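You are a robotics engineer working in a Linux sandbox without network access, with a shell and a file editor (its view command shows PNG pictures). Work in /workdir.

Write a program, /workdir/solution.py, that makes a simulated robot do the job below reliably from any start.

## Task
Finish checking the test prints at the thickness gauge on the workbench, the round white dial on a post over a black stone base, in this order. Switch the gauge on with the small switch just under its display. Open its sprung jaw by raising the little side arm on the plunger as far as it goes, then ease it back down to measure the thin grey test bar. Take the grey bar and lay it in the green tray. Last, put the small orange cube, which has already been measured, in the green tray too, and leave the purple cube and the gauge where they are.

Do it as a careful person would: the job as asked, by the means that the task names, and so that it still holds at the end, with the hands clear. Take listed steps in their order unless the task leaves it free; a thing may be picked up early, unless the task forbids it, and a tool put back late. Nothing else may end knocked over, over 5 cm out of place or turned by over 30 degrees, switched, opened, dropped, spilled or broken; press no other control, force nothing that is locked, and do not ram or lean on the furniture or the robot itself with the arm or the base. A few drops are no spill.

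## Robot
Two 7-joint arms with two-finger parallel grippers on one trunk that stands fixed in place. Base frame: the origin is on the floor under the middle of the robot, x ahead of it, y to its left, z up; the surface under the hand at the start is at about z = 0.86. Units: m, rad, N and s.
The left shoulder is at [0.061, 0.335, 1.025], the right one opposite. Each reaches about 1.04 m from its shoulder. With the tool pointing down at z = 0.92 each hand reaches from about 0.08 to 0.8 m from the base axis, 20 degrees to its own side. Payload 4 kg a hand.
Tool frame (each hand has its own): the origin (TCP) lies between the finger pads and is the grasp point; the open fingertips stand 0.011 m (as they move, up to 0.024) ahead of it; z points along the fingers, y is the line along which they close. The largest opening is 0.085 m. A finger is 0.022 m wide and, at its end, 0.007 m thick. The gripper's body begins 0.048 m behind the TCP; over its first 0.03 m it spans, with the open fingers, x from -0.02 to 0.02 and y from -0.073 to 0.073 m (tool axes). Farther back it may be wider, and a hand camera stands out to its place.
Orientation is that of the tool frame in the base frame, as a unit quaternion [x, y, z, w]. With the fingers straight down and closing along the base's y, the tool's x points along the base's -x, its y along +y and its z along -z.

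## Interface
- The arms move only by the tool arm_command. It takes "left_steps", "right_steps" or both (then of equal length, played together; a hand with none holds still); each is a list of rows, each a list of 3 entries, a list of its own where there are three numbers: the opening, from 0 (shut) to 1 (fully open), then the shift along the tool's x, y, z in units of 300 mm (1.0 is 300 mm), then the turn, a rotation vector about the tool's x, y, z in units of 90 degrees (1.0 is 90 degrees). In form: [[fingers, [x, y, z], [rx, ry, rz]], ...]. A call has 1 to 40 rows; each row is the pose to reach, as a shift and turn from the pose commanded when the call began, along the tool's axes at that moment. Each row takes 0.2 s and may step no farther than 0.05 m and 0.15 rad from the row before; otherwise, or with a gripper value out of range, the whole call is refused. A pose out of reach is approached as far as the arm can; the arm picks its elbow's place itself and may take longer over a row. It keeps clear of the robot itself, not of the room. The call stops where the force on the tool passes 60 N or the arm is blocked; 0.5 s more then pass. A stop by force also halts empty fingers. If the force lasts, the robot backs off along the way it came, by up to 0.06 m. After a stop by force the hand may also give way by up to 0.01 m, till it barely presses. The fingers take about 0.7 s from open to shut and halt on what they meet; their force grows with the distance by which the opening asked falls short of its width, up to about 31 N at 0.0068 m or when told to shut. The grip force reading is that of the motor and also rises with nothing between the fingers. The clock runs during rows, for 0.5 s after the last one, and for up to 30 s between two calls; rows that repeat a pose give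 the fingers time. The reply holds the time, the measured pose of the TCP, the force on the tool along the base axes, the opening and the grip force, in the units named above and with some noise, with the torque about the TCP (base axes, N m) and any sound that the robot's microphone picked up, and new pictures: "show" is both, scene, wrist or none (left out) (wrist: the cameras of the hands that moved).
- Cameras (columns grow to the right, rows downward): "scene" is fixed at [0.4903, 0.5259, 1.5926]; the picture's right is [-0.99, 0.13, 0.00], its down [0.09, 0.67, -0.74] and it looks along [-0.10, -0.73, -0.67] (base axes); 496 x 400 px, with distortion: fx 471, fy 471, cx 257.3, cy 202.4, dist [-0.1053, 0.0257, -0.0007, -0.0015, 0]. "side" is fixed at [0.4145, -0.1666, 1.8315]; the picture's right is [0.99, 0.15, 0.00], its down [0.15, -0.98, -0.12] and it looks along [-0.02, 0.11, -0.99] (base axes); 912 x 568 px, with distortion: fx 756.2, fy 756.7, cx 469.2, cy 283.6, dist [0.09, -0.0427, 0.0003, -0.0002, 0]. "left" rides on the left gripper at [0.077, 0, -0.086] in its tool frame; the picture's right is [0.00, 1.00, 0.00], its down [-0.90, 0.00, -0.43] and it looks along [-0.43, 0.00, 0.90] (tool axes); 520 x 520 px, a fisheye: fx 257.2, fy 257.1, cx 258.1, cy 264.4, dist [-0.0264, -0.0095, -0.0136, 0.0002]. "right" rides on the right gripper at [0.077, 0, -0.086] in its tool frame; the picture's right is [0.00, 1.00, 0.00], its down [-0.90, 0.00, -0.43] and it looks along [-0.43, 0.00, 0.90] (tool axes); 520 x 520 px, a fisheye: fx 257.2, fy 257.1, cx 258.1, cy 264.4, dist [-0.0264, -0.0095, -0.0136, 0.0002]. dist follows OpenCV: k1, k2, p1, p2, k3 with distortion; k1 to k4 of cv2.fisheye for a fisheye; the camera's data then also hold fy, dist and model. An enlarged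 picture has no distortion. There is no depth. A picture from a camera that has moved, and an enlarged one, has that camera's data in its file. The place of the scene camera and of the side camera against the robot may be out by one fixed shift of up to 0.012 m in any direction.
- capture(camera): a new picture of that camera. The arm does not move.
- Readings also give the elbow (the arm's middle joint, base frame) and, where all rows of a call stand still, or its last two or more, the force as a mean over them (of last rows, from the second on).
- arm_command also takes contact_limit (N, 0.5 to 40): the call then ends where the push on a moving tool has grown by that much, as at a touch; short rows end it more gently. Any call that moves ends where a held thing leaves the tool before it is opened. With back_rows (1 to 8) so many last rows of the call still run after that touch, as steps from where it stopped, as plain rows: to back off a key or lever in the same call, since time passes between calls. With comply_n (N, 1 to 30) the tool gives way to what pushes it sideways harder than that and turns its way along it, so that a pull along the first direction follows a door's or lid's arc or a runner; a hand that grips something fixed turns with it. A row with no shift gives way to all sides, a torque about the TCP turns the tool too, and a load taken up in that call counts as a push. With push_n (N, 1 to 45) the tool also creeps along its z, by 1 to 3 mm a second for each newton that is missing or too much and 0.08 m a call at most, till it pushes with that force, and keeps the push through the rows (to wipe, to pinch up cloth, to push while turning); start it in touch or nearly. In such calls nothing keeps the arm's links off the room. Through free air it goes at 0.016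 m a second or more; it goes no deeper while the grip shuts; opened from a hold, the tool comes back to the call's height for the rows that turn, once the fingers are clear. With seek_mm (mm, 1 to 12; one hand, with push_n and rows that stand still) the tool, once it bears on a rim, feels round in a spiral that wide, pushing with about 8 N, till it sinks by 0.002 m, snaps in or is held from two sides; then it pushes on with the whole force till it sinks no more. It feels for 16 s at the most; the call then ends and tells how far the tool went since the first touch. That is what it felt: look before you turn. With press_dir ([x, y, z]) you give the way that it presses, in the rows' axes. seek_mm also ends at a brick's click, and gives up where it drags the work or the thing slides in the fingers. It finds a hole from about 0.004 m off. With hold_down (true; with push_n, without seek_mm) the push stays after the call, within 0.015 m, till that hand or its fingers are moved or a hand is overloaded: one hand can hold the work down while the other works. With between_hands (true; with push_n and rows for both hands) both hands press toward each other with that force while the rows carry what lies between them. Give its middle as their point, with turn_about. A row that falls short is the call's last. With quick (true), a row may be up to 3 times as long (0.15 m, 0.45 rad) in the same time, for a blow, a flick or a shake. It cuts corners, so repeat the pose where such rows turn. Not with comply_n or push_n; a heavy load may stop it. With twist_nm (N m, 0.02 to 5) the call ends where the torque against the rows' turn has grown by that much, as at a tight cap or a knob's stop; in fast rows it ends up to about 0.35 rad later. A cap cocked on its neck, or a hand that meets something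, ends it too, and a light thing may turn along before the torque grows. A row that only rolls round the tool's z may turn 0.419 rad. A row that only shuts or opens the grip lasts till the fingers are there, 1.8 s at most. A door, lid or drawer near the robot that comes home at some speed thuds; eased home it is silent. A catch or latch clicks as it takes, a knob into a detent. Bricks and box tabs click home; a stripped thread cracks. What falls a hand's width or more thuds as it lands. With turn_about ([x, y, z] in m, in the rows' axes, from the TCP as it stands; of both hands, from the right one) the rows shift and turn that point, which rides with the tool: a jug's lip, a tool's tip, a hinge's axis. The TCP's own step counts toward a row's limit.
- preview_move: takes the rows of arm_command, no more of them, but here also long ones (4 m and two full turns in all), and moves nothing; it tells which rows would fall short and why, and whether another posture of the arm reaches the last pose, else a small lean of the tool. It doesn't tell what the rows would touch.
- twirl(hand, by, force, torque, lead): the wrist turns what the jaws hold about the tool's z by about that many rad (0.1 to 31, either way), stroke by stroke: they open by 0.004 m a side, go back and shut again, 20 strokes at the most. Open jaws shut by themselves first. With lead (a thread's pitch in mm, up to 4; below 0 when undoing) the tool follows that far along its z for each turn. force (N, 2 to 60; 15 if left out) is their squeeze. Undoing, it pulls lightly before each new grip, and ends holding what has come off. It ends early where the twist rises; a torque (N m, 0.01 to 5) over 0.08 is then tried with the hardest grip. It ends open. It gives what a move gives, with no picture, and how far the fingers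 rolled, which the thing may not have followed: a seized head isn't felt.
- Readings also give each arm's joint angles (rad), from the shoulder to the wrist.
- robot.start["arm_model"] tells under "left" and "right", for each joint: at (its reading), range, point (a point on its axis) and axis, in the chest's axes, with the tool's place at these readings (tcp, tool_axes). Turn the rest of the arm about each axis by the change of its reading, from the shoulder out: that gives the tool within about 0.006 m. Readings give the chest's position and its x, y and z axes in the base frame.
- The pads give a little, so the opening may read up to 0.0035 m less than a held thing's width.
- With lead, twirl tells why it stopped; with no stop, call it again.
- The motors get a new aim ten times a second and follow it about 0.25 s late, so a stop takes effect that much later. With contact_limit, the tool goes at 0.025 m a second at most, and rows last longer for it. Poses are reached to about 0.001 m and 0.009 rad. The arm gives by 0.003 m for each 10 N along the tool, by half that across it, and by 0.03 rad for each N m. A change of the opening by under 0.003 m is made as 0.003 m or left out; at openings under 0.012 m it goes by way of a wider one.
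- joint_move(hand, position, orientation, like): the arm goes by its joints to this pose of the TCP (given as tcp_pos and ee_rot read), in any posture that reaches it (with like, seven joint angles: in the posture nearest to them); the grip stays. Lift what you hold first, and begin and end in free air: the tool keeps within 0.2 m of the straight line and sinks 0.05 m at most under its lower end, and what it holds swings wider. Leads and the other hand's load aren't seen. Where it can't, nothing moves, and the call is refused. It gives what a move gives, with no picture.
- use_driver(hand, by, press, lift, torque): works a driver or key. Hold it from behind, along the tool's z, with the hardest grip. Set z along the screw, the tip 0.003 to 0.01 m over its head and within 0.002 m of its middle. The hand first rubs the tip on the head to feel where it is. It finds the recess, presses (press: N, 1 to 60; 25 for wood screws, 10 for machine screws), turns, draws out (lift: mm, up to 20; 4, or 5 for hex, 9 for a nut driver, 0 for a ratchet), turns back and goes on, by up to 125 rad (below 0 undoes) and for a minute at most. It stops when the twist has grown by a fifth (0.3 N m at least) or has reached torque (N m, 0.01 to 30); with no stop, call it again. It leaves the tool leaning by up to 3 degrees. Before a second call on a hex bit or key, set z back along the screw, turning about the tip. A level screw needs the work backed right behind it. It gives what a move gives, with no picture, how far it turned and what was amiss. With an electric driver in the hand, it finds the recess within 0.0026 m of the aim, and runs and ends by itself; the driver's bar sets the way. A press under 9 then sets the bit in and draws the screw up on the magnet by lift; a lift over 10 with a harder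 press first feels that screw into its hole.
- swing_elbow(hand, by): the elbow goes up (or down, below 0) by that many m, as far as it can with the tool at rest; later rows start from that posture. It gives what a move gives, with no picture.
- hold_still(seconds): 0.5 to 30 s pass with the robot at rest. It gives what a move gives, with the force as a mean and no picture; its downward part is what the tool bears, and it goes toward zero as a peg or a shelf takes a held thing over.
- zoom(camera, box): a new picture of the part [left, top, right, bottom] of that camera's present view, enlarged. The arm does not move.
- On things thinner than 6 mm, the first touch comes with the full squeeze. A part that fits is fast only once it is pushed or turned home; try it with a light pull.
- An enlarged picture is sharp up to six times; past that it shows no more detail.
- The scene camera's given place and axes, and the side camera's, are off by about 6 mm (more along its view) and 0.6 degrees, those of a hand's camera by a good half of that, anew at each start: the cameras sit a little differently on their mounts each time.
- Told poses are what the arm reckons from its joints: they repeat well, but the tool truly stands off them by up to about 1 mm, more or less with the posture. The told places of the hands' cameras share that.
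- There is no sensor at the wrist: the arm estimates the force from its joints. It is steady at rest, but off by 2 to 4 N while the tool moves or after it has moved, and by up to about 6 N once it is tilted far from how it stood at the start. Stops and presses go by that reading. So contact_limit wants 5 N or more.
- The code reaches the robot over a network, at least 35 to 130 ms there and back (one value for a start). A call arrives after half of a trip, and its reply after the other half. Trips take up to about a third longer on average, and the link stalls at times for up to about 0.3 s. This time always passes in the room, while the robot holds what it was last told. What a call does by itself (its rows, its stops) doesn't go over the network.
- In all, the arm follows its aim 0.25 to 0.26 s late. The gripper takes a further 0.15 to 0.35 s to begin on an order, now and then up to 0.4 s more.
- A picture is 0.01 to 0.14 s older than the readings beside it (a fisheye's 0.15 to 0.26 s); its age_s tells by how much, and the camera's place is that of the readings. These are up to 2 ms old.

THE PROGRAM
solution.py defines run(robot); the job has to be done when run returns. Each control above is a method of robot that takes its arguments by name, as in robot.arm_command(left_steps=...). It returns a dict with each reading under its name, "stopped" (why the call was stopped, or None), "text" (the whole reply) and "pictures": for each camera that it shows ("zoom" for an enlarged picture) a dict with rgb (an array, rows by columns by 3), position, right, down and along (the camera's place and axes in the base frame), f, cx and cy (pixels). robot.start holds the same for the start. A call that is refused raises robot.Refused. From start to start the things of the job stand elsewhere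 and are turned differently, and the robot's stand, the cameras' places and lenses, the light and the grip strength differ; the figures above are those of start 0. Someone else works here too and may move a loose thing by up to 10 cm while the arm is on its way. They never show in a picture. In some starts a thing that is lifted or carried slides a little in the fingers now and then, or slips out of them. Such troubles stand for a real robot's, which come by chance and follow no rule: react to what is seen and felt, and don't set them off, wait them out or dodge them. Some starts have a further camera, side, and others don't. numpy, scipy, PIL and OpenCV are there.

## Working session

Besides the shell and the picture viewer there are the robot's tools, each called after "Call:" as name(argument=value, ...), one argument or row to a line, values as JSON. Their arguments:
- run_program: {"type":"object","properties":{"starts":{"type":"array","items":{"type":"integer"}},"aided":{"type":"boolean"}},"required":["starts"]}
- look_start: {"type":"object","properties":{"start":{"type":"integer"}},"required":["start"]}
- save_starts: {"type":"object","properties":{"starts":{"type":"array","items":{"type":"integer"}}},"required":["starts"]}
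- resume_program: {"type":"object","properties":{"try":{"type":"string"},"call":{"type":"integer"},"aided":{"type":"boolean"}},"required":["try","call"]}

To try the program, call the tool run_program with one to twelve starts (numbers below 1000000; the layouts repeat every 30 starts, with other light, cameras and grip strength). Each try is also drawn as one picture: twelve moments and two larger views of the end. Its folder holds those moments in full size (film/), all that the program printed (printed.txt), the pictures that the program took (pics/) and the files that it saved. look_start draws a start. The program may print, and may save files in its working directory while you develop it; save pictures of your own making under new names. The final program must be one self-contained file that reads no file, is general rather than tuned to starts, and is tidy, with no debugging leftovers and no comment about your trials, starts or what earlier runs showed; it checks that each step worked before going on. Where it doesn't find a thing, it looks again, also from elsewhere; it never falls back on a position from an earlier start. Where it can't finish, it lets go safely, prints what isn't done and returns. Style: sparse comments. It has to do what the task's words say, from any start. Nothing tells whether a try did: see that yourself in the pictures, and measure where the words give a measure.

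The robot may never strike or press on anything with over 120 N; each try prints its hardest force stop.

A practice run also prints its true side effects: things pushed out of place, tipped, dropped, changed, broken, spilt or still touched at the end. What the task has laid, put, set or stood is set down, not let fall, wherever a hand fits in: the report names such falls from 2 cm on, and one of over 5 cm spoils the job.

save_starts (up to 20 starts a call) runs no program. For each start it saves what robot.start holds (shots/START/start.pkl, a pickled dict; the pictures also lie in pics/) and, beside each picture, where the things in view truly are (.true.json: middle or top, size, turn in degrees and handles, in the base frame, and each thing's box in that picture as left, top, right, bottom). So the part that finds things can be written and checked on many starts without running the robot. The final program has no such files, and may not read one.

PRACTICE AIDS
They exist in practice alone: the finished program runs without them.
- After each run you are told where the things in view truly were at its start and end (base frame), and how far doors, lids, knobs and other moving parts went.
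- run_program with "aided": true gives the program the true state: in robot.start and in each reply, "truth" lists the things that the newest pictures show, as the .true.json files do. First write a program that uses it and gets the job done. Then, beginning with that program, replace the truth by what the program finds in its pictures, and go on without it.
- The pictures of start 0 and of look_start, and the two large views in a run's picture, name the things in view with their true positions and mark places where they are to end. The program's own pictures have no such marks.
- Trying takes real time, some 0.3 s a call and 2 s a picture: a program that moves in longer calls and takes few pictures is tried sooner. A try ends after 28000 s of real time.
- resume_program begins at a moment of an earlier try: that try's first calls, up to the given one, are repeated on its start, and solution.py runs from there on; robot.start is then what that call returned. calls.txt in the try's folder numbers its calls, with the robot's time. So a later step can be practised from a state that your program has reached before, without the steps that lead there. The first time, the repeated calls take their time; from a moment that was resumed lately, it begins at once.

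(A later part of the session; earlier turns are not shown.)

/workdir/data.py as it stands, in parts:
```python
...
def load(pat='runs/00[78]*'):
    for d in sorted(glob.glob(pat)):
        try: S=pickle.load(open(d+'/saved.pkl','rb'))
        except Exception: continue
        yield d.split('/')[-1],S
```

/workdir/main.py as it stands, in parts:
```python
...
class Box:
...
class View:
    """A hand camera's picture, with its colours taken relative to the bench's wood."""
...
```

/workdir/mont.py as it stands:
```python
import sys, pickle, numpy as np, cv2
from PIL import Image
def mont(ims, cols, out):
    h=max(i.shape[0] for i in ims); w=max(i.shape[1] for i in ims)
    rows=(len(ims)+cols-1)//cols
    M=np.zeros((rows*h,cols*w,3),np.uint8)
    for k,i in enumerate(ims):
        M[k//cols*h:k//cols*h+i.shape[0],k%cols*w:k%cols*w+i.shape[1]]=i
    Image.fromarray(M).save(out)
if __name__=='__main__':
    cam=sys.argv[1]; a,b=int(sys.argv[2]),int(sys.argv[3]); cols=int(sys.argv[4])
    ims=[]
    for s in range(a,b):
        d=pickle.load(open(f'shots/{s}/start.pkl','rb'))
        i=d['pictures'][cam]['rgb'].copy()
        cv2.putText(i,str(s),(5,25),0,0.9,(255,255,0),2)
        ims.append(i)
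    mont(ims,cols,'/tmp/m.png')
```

Call:
run_program(
  starts=[1,9,24,25],
  aided=true,
)

```text
start 1: the program ran to its end; ended at 241 s after 160 calls; force stops 0; side effects: test cube tipped; picture: runs/010_start1/film.png
truly, at the start (base frame, m): thickness gauge power switch middle [0.688, -0.07, 1.026], turned to -24.0 degrees (shut -24.0, open 24.0); thickness gauge lifter middle [0.715, -0.091, 0.96], slid to 0.0115 (shut 0.0, open 0.05); printed test bar middle [0.691, -0.075, 0.901], turned 180.0 degrees; done tray top [0.282, 0.166, 0.863], turned 108.0 degrees; test cube middle [0.573, 0.069, 0.872], turned -121.0 degrees; done tray middle [0.282, 0.166, 0.885], turned 108.0 degrees; drone battery middle [0.568, 0.26, 0.873], turned -82.0 degrees; drone battery middle [0.58, 0.195, 0.873], turned -88.0 degrees; spool roller middle [0.516, -0.2, 0.869], turned -94.0 degrees; drone battery middle [0.582, 0.13, 0.873], turned -90.0 degrees; spool roller middle [0.519, -0.275, 0.869], turned -96.0 degrees; arbor press ram middle [0.72, -0.3, 1.123], slid to -0.0 (shut 0.0, open 0.07); finished sensor board middle [0.547, 0.4, 0.864], turned -85.0 degrees; spool roller middle [0.53, -0.35, 0.869], turned -85.0 degrees; test cube middle [0.584, -0.07, 0.872], turned -90.0 degrees; drone battery charger power switch middle [0.653, 0.102, 0.883], turned to -24.0 degrees (shut -24.0, open 24.0)
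truly, at the end (base frame, m): thickness gauge power switch middle [0.688, -0.07, 1.036], turned to 24.0 degrees (shut -24.0, open 24.0); thickness gauge lifter middle [0.715, -0.091, 0.949], slid to -0.0 (shut 0.0, open 0.05); printed test bar middle [0.28, 0.16, 0.869], turned -72.0 degrees; done tray top [0.282, 0.166, 0.863], turned 108.0 degrees; test cube middle [0.235, 0.15, 0.875], turned 108.0 degrees; done tray middle [0.282, 0.166, 0.885], turned 108.0 degrees; spool roller middle [0.516, -0.2, 0.869], turned -94.0 degrees; arbor press ram middle [0.72, -0.3, 1.123], slid to -0.0 (shut 0.0, open 0.07); spool roller middle [0.519, -0.275, 0.869], turned -96.0 degrees; drone battery middle [0.58, 0.195, 0.873], turned -88.0 degrees; drone battery middle [0.568, 0.26, 0.873], turned -82.0 degrees; drone battery middle [0.582, 0.13, 0.873], turned -90.0 degrees; spool roller middle [0.53, -0.35, 0.869], turned -85.0 degrees; test cube middle [0.584, -0.07, 0.872], turned -90.0 degrees
truly, parts that move: thickness gauge power switch turns from -24 (shut) to 24 (open) degrees: -24 at the start, -24 to 24 on the way, 24 at the end; thickness gauge lifter slides from 0 (shut) to 50 (open) mm: 11.5 at the start, -0 to 50 on the way, -0 at the end; arbor press ram slides from 0 (shut) to 70 (open) mm: -0 at the start, -0 to -0 on the way, -0 at the end; drone battery charger power switch turns from -24 (shut) to 24 (open) degrees: -24 at the start, -24 to -24 on the way, -24 at the end; arbor press lever turns from 0 (shut) to 95 (open) degrees: -0 at the start, -0 to -0 on the way, -0 at the end; wire drawer slides from 0 (shut) to 340 (open) mm: 0 at the start, 0 to 0 on the way, 0 at the end; servos drawer slides from 0 (shut) to 340 (open) mm: 0 at the start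, 0 to 0 on the way, 0 at the end

start 9: the program ran to its end; ended at 199 s after 127 calls; force stops 0; side effects: none; picture: runs/010_start9/film.png
truly, at the start (base frame, m): thickness gauge power switch middle [0.738, -0.02, 1.026], turned to -24.0 degrees (shut -24.0, open 24.0); thickness gauge lifter middle [0.765, -0.041, 0.96], slid to 0.0115 (shut 0.0, open 0.05); printed test bar middle [0.741, -0.025, 0.901], turned 180.0 degrees; done tray top [0.373, -0.027, 0.863], turned 134.0 degrees; test cube middle [0.644, -0.15, 0.872], turned -139.0 degrees; spool roller middle [0.569, -0.225, 0.869], turned -96.0 degrees; spool roller middle [0.566, -0.15, 0.869], turned -94.0 degrees; spool roller middle [0.58, -0.3, 0.869], turned -85.0 degrees; done tray middle [0.373, -0.027, 0.885], turned 134.0 degrees; arbor press ram middle [0.77, -0.25, 1.123], slid to -0.0 (shut 0.0, open 0.07); test cube middle [0.59, -0.052, 0.872], turned -90.0 degrees; drone battery middle [0.588, 0.148, 0.873], turned -90.0 degrees; drone battery middle [0.586, 0.213, 0.873], turned -88.0 degrees; drone battery middle [0.574, 0.278, 0.873], turned -82.0 degrees; arbor press lever middle [0.819, -0.325, 1.259], turned to -0.0 degrees (shut 0.0, open 95.0)
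truly, at the end (base frame, m): thickness gauge power switch middle [0.738, -0.02, 1.036], turned to 24.0 degrees (shut -24.0, open 24.0); thickness gauge lifter middle [0.765, -0.041, 0.949], slid to -0.0 (shut 0.0, open 0.05); printed test bar middle [0.374, -0.03, 0.869], turned 134.0 degrees; done tray top [0.373, -0.027, 0.863], turned 134.0 degrees; test cube middle [0.404, 0.003, 0.875], turned 134.0 degrees; done tray middle [0.373, -0.027, 0.885], turned 134.0 degrees; spool roller middle [0.566, -0.15, 0.869], turned -94.0 degrees; spool roller middle [0.569, -0.225, 0.869], turned -96.0 degrees; drone battery middle [0.586, 0.213, 0.873], turned -88.0 degrees; drone battery middle [0.588, 0.148, 0.873], turned -90.0 degrees; drone battery middle [0.574, 0.278, 0.873], turned -82.0 degrees; arbor press ram middle [0.77, -0.25, 1.123], slid to -0.0 (shut 0.0, open 0.07); spool roller middle [0.58, -0.3, 0.869], turned -85.0 degrees; test cube middle [0.59, -0.052, 0.872], turned -90.0 degrees
truly, parts that move: thickness gauge power switch turns from -24 (shut) to 24 (open) degrees: -24 at the start, -24 to 24 on the way, 24 at the end; thickness gauge lifter slides from 0 (shut) to 50 (open) mm: 11.5 at the start, -0 to 50 on the way, -0 at the end; arbor press ram slides from 0 (shut) to 70 (open) mm: -0 at the start, -0 to -0 on the way, -0 at the end; arbor press lever turns from 0 (shut) to 95 (open) degrees: -0 at the start, -0 to -0 on the way, -0 at the end; drone battery charger power switch turns from -24 (shut) to 24 (open) degrees: -24 at the start, -24 to -24 on the way, -24 at the end

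start 24: the program ran to its end; ended at 249 s after 154 calls; force stops 0; side effects: none; picture: runs/010_start24/film.png
truly, at the start (base frame, m): thickness gauge power switch middle [0.688, -0.07, 1.026], turned to -24.0 degrees (shut -24.0, open 24.0); thickness gauge lifter middle [0.715, -0.091, 0.96], slid to 0.0115 (shut 0.0, open 0.05); printed test bar middle [0.691, -0.075, 0.901], turned 180.0 degrees; done tray top [0.358, 0.33, 0.863], turned -116.0 degrees; test cube middle [0.568, -0.132, 0.872], turned -48.0 degrees; spool roller middle [0.516, -0.2, 0.869], turned -94.0 degrees; spool roller middle [0.52, -0.275, 0.869], turned -96.0 degrees; arbor press ram middle [0.72, -0.3, 1.123], slid to -0.0 (shut 0.0, open 0.07); spool roller middle [0.53, -0.35, 0.869], turned -85.0 degrees; test cube middle [0.604, -0.07, 0.872], turned -90.0 degrees; done tray middle [0.358, 0.33, 0.885], turned -116.0 degrees; wire drawer middle [0.368, -0.18, 0.739], slid to 0.0 (shut 0.0, open 0.34); drone battery middle [0.602, 0.13, 0.873], turned -90.0 degrees; drone battery middle [0.6, 0.195, 0.873], turned -88.0 degrees; arbor press lever middle [0.769, -0.374, 1.259], turned to -0.0 degrees (shut 0.0, open 95.0); drone battery middle [0.588, 0.26, 0.873], turned -82.0 degrees
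truly, at the end (base frame, m): thickness gauge power switch middle [0.688, -0.07, 1.036], turned to 24.0 degrees (shut -24.0, open 24.0); thickness gauge lifter middle [0.715, -0.091, 0.949], slid to -0.0 (shut 0.0, open 0.05); printed test bar middle [0.357, 0.327, 0.869], turned -146.0 degrees; done tray top [0.358, 0.33, 0.863], turned -116.0 degrees; test cube middle [0.347, 0.269, 0.875], turned -71.0 degrees; done tray middle [0.358, 0.33, 0.885], turned -116.0 degrees; spool roller middle [0.516, -0.2, 0.869], turned -94.0 degrees; arbor press ram middle [0.72, -0.3, 1.123], slid to -0.0 (shut 0.0, open 0.07); spool roller middle [0.52, -0.275, 0.869], turned -96.0 degrees; drone battery middle [0.6, 0.195, 0.873], turned -88.0 degrees; drone battery middle [0.588, 0.26, 0.873], turned -82.0 degrees; spool roller middle [0.53, -0.35, 0.869], turned -85.0 degrees; drone battery middle [0.602, 0.13, 0.873], turned -90.0 degrees; test cube middle [0.604, -0.07, 0.872], turned -90.0 degrees
truly, parts that move: thickness gauge power switch turns from -24 (shut) to 24 (open) degrees: -24 at the start, -24 to 24 on the way, 24 at the end; thickness gauge lifter slides from 0 (shut) to 50 (open) mm: 11.5 at the start, -0 to 50 on the way, -0 at the end; arbor press ram slides from 0 (shut) to 70 (open) mm: -0 at the start, -0 to -0 on the way, -0 at the end; wire drawer slides from 0 (shut) to 340 (open) mm: 0 at the start, 0 to 0 on the way, 0 at the end; arbor press lever turns from 0 (shut) to 95 (open) degrees: -0 at the start, -0 to -0 on the way, -0 at the end; drone battery charger power switch turns from -24 (shut) to 24 (open) degrees: -24 at the start, -24 to -24 on the way, -24 at the end; board test jig pin plate slides from 0 (shut) to 70 (open) mm: -0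 at the start, -0 to -0 on the way, -0 at the end; board test jig flash button slides from 0 (shut) to 3 (open) mm: -0 at the start, -0 to -0 on the way, -0 at the end

start 25: the program ran to its end; ended at 23 s after 20 calls; force stops 0; side effects: none; picture: runs/010_start25/film.png
truly, at the start (base frame, m): thickness gauge power switch middle [0.688, -0.02, 1.026], turned to -24.0 degrees (shut -24.0, open 24.0); thickness gauge lifter middle [0.715, -0.041, 0.96], slid to 0.0115 (shut 0.0, open 0.05); printed test bar middle [0.691, -0.025, 0.901], turned 180.0 degrees; done tray top [0.301, 0.105, 0.863], turned 37.0 degrees; test cube middle [0.586, -0.17, 0.872], turned 50.0 degrees; done tray middle [0.301, 0.105, 0.885], turned 37.0 degrees; spool roller middle [0.516, -0.15, 0.869], turned -94.0 degrees; spool roller middle [0.519, -0.225, 0.869], turned -96.0 degrees; test cube middle [0.54, -0.096, 0.872], turned -90.0 degrees; drone battery middle [0.538, 0.104, 0.873], turned -90.0 degrees; drone battery middle [0.536, 0.169, 0.873], turned -88.0 degrees; drone battery middle [0.524, 0.234, 0.873], turned -82.0 degrees; spool roller middle [0.53, -0.3, 0.869], turned -85.0 degrees; arbor press ram middle [0.72, -0.25, 1.123], slid to -0.0 (shut 0.0, open 0.07); drone battery charger power switch middle [0.653, 0.152, 0.883], turned to -24.0 degrees (shut -24.0, open 24.0)
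truly, at the end (base frame, m): thickness gauge power switch middle [0.688, -0.02, 1.026], turned to -24.0 degrees (shut -24.0, open 24.0); thickness gauge lifter middle [0.715, -0.041, 0.96], slid to 0.0115 (shut 0.0, open 0.05); printed test bar middle [0.691, -0.025, 0.901], turned 180.0 degrees; done tray top [0.301, 0.105, 0.863], turned 37.0 degrees; test cube middle [0.586, -0.17, 0.872], turned 50.0 degrees; arbor press ram middle [0.72, -0.25, 1.123], slid to -0.0 (shut 0.0, open 0.07); spool roller middle [0.516, -0.15, 0.869], turned -94.0 degrees; spool roller middle [0.519, -0.225, 0.869], turned -96.0 degrees; test cube middle [0.54, -0.096, 0.872], turned -90.0 degrees; spool roller middle [0.53, -0.3, 0.869], turned -85.0 degrees; finished sensor board middle [0.528, 0.535, 0.864], turned -79.0 degrees; finished sensor board middle [0.547, 0.45, 0.864], turned -85.0 degrees; finished sensor board middle [0.515, 0.62, 0.864], turned -79.0 degrees; arbor press lever middle [0.769, -0.325, 1.259], turned to -0.0 degrees (shut 0.0, open 95.0)
truly, parts that move: thickness gauge power switch turns from -24 (shut) to 24 (open) degrees: -24 at the start, -24 to -24 on the way, -24 at the end; thickness gauge lifter slides from 0 (shut) to 50 (open) mm: 11.5 at the start, 11.5 to 11.5 on the way, 11.5 at the end; arbor press ram slides from 0 (shut) to 70 (open) mm: -0 at the start, -0 to -0 on the way, -0 at the end; drone battery charger power switch turns from -24 (shut) to 24 (open) degrees: -24 at the start, -24 to -24 on the way, -24 at the end; arbor press lever turns from 0 (shut) to 95 (open) degrees: -0 at the start, -0 to -0 on the way, -0 at the end
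```

```bash
cd /workdir; cut -c1-260 runs/010_start25/log.txt; echo ------; sed -n '/put_bar/,$p' runs/010_start1/log.txt | cut -c1-200; echo -----;  sed -n '/put_bar/,/put_cube/p' runs/010_start24/log.txt | cut -c1-200
```

```text
  [5] fit finger pads q 0.60 [-2.2  3.2 -1.2]
  [9] fit finger pads q 0.46 [ 0.4 -0.1  0.5]
  [12] fit finger pads q 0.33 [ 0.3 -0.4  0.6]
  [15] fit finger pads q 0.34 [ 8.5 -4.4 -9.2]
  [18] fit finger pads q 0.48 [-0.  -0.7  1.3]
Stopped, because it found no way there; nothing moved. Not done: get the arms ready; switch the gauge on; raise the plunger and ease it back down; lay the grey bar in the tray; put the orange cube in the tray; check that both lie in the tray.
[19] t=23 let_go
end 19 23.1
------
[58] t=94 put_bar
  [65] search green tray [0.8, 0.46, 0.42, 0.37, 0.32] err [-2.2 -2.9  0. ] [-0.2  0.   0. ]
  [65] search grey bar [0.83, 0.71, 0.45, 0.35, 0.22] err [-6.3 -4.6 -4.1] [ 0.6  4.5 16.8]
[65] t=109 inspect
  [73] search grey bar [0.95, 0.54, 0.51, 0.24, 0.08] err [ 1.7 -2.7 -5.3] [-1.2  0.8  0.7]
  [73] fit grey bar q 0.94 err [ 1.5 -2.7 -4.9] [-0.3  0.4 -1.1]
  [73] fit grey bar q 0.94 err [ 1.7 -2.6 -5. ] [-0.3  0.   0. ]
  [73] fit grey bar q 0.41 err [  8.9  -9.3 -12.4] [-1.4  0.  90. ]
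[73] t=118 pick
[73] t=118 plan
   -> ('left', array([-0.,  0., 29.]), array([-0.0389,  0.    ,  0.0214]), np.float64(0.0128)) cpu 0.9
  [79] fit grey bar q 0.92 err [ 3.8 -0.2 -1.5] [0.3 0.  0. ]
   [84] moved thickness gauge lifter [0.715, -0.091, 0.96] None -> [0.715, -0.091, 0.949] None tilt None -0.0
   [84] moved printed test bar [0.691, -0.075, 0.901] -180.0 -> [0.691, -0.034, 0.901] 180.0 tilt 0 
   [85] moved printed test bar [0.691, -0.034, 0.901] 180.0 -> [0.594, -0.033, 0.946] 180.0 tilt 1 
   -> 0.024 cpu 1.1
[85] t=142 lay
   [87] moved printed test bar [0.594, -0.033, 0.946] 180.0 -> [0.28, 0.16, 0.948] -72.0 tilt 0 
  [88] fit green tray q 0.72 err [-1.7  2.3  0. ] [0.3 0.  0. ]
   [89] moved printed test bar [0.281, 0.16, 0.948] -72.0 -> [0.281, 0.161, 0.893] -73.0 tilt 1 
   [90] moved printed test bar [0.281, 0.161, 0.893] -73.0 -> [0.28, 0.16, 0.869] -72.0 tilt 0 
   [90] arm_command stopped in row 15 (left hand): the force on the tool changed by as much as was asked; the  []
   [90] short left [-0.3  0.1 10.1] 0.0 [ 0.1 -2.1  0.5]
   -> (array([0.2795, 0.1632, 0.869 ]), array([-0.0002, -0.0002, -0.016 ])) cpu 0.4
  [95] search grey bar [0.99, 0.84] err [-2.1  8.6 -2.2] [-0.2 -5.1  2.9]
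[95] t=156 put_cube
  [100] search green tray [0.83, 0.51, 0.46, 0.35, 0.23] err [-2.7 -0.9  0. ] [-0.4  0.   0. ]
  [100] search orange cube [0.76, 0.4, 0.4, 0.36, 0.34] err [-1.4 -0.5  0.5] [-1.3  0.   0. ]
[100] t=164 inspect
  [108] search orange cube [0.99, 0.91, 0.62, 0.45, 0.16] err [0.4 0.2 1.1] [ 1.7 -5.  -3.9]
  [108] fit orange cube q 0.99 err [ 1.9  0.3 -1.6] [0.4 1.2 0.3]
  [108] fit orange cube q 0.99 err [ 1.5  0.2 -1.1] [0.9 0.  0. ]
[108] t=173 pick
[108] t=173 plan
   -> ('left', array([60.,  0.,  0.]), array([-0.    ,  0.    ,  0.0124]), np.float64(0.0162)) cpu 1.5
  [113] fit orange cube q 1.00 err [ 0.6  0.9 -1.1] [0.3 0.  0. ]
   [118] moved orange [0.572, 0.069, 0.873] -120.0 -> [0.572, 0.069, 0.952] -120.0 tilt 1 
   -> 0.0248 cpu 1.6
[118] t=187 lay
   [120] moved orange [0.572, 0.068, 0.952] -120.0 -> [0.567, 0.06, 0.873] 137.0 tilt 91 
   [120] arm_command stopped in row 4 (left hand): the held thing left the tool; the commanded pose is now the  []
orange cube: it slipped out of the fingers; trying again
[120] t=189 let_go
  [127] search green tray [0.78, 0.44, 0.42, 0.33, 0.23] err [-2.2 -1.7  0. ] [-0.  0.  0.]
  [127] search orange cube [0.85, 0.83, 0.49, 0.44, 0.06] err [ 4.7 -0.9 -9.3] [3.9 6.5 3.2]
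[127] t=198 inspect
  [135] search orange cube [0.99, 0.6, 0.58, 0.13] err [ 3.1  0.2 -2.1] [-0.7  0.9  1. ]
  [135] fit orange cube q 0.97 err [ 1.9  0.1 -0.9] [ 0.3  2.7 -0.1]
  [135] fit orange cube q 0.99 err [ 1.9  0.3 -1. ] [0.2 0.  0. ]
[135] t=206 pick
[135] t=206 plan
   -> ('left', array([46.,  0.,  0.]), array([-0.    ,  0.    ,  0.0124]), np.float64(0.0162)) cpu 1.4
  [140] fit orange cube q 0.99 err [ 1.1  0.8 -1.5] [-0.9  0.   0. ]
   [145] moved orange [0.566, 0.06, 0.873] 136.0 -> [0.565, 0.059, 0.952] 136.0 tilt 90 
   -> 0.0248 cpu 1.6
[145] t=220 lay
   [147] moved orange [0.565, 0.059, 0.952] 136.0 -> [0.235, 0.15, 0.955] 108.0 tilt 90 
  [148] fit green tray q 0.90 err [0.4 0.4 0. ] [0.1 0.  0. ]
   [149] moved orange [0.236, 0.15, 0.955] 108.0 -> [0.235, 0.15, 0.901] 108.0 tilt 90 
   [150] moved orange [0.235, 0.15, 0.901] 108.0 -> [0.235, 0.15, 0.876] 108.0 tilt 90 
   [150] arm_command stopped in row 15 (left hand): the force on the tool changed by as much as was asked; the  []
   [150] short left [0.3 0.2 9.8] 0.0 [ 0.2 -0.7  1.5]
   -> (array([0.2373, 0.1506, 0.8753]), array([-0.0001, -0.0447, -0.0097])) cpu 0.4
  [155] search orange cube [1.0] err [  8.6   2.  -10.2] [ -1.2 -19.4  -8.1]
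[155] t=235 check_tray
  [160] search green tray [0.75, 0.41, 0.41, 0.36, 0.23] err [-2.2 -1.5  0. ] [-0.2  0.   0. ]
  [160] search grey bar [0.86, 0.48, 0.11, 0.1, 0.05] err [ 0.  -0.1 -9.8] [-0.3 -6.9  7.6]
  [160] search orange cube [0.73] err [-1.  -0.9 -8.3] [-1.5 -0.3  1.2]
Done: the gauge is on, the bar is measured, and bar and cube lie in the tray.
end 160 241.3
-----
[49] t=86 put_bar
  [56] search green tray [0.55, 0.55, 0.39, 0.22, 0.22] err [ 2.2 -0.5  0. ] [-0.4  0.   0. ]
  [56] search grey bar [0.87, 0.73, 0.5, 0.45, 0.36] err [-9.3 -0.2  5.7] [  0.9   5.7 -18.7]
[56] t=102 inspect
  [64] search grey bar [0.91, 0.48, 0.22, 0.18] err [ 0.3 -0.1 -2. ] [0.1 0.7 6.2]
  [64] fit grey bar q 0.94 err [-1.6  0.1 -0.2] [-0.   1.1  0.3]
  [64] fit grey bar q 0.93 err [-0.9 -0.  -0.8] [0. 0. 0.]
  [64] fit grey bar q 0.33 err [-2.8  5.4  8.6] [ 1.6  0.  90. ]
[64] t=112 pick
[64] t=112 plan
   -> ('left', array([ 0.,  0., 29.]), array([-0.0389,  0.    ,  0.0214]), np.float64(0.0163)) cpu 0.8
  [70] fit grey bar q 0.91 err [ 1.9 -1.3  0.3] [-0.4  0.   0. ]
   [75] moved thickness gauge lifter [0.715, -0.091, 0.96] None -> [0.715, -0.091, 0.949] None tilt None -0.0
   [75] moved printed test bar [0.691, -0.075, 0.901] -179.0 -> [0.691, -0.04, 0.901] -180.0 tilt 0 
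   [76] moved printed test bar [0.691, -0.04, 0.901] -180.0 -> [0.597, -0.039, 0.945] -180.0 tilt 0 
   -> 0.0239 cpu 1.0
[76] t=136 lay
   [78] moved printed test bar [0.597, -0.039, 0.945] -180.0 -> [0.581, -0.015, 0.866] -177.0 tilt 0 
   [78] arm_command stopped in row 3 (left hand): the held thing left the tool; the commanded pose is now the  []
grey bar: it slipped out of the fingers; trying again
[78] t=137 let_go
  [85] search green tray [0.53, 0.39, 0.25, 0.22, 0.21] err [ 1.8 -1.   0. ] [0.5 0.  0. ]
  [85] search grey bar [0.78, 0.57, 0.52, 0.46, 0.34] err [-4.1 -2.5  4.8] [ 0.4  5.1 14.2]
[85] t=148 inspect
  [93] search grey bar [0.86, 0.58, 0.47, 0.22] err [ 0.2 -0.3  0. ] [-0.3  4.2  2.6]
  [93] fit grey bar q 0.80 err [ 1.4  0.4 -2.6] [-0.2  3.3  7.2]
  [93] fit grey bar q 0.75 err [-1.  -0.7 -2.7] [-0.3  0.   0. ]
  [93] fit grey bar q 0.46 err [-6.4  3.7 -2.7] [-0.2  0.  90. ]
[93] t=157 pick
[93] t=157 plan
   -> ('left', array([3., 0., 0.]), array([-0.027,  0.   ,  0.019]), np.float64(0.0124)) cpu 1.0
  [99] fit grey bar q 0.95 err [ 2.7 -1.9 -3.9] [-0.8  0.   0. ]
   [104] moved printed test bar [0.581, -0.018, 0.866] -177.0 -> [0.58, -0.017, 0.945] -177.0 tilt 0 
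   -> 0.0239 cpu 1.2
[104] t=177 lay
   [106] moved printed test bar [0.58, -0.017, 0.945] -177.0 -> [0.357, 0.328, 0.945] -146.0 tilt 6 
  [107] fit green tray q 0.86 err [ 3.1 -0.9  0. ] [-0.9  0.   0. ]
   [108] moved printed test bar [0.357, 0.328, 0.945] -146.0 -> [0.358, 0.327, 0.89] -146.0 tilt 6 
   [109] moved printed test bar [0.358, 0.327, 0.89] -146.0 -> [0.358, 0.327, 0.874] -146.0 tilt 6 
   [109] arm_command stopped in row 10 (left hand): the force on the tool changed by as much as was asked; the  []
   [109] short left [ 0.9 -0.4 19.2] 0.0 [ 1.2 -0.7 -1. ]
   [110] moved printed test bar [0.358, 0.327, 0.874] -146.0 -> [0.358, 0.327, 0.869] -145.0 tilt 0 
   [110] arm_command stopped in row 8 (left hand): the force on the tool changed by as much as was asked; the c []
   [110] short left [ 0.7 -0.3 11.4] 0.01 [ 1.5 -0.3  0.8]
   -> (array([0.3608, 0.3287, 0.8707]), array([ 0.0001, -0.001 , -0.0143])) cpu 0.3
  [115] search grey bar [1.0, 0.7, 0.57] err [  7.1   2.  -11.1] [ 0.6 -0.9  9.6]
[115] t=193 put_cube
```

```bash
cd /workdir && cat > vv.py <<'E'
import pickle,glob,numpy as np,cv2,main
from main import *
from mont import mont
def views(run):
    out=[]
    for n,pic,off,hid,wood,K in pickle.load(open(f'runs/{run}/views.pkl','rb')):
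        v=View(pic,off,[Box(*b) for b in hid],wood); v.n=n; v.K=K; v.rgb=np.ascontiguousarray(pic['rgb']); out.append(v)
    return out
def label(im,t):
    im=im.copy(); cv2.putText(im,str(t),(3,16),0,0.5,(255,255,0),1); return im
if __name__=='__main__':
    import sys
    sz=int(sys.argv[1]); cols=int(sys.argv[2]); ims=[]
    for a in sys.argv[3:]:
        run,ns=a.split(':'); V={v.n:v for v in views(run)}
        for n in ns.split(','):
            m=None
            if '/' in n: n,m=n.split('/')
            v=V[int(n)]; im=v.rgb if m is None else np.dstack([(np.nan_to_num(v.maps[m],nan=0.3).clip(0,1)*255).astype(np.uint8)]*3)
            ims.append(label(cv2.resize(im,(sz,sz),interpolation=cv2.INTER_AREA),run[-7:]+' '+n))
    mont(ims,cols,'/tmp/m.png')
E
python vv.py 300 5 010_start25:5,9,12,15,18 010_start25:5/plain,9/plain,12/plain,15/plain,18/plain 010_start1:105,108,132,135,155; cat runs/010_start25/calls.txt | cut -c1-150 | tail -5
```

```text
15 16.5 s zoom
16 21.2 s arm_command
17 21.3 s capture
18 21.4 s zoom
19 23.1 s arm_command
```

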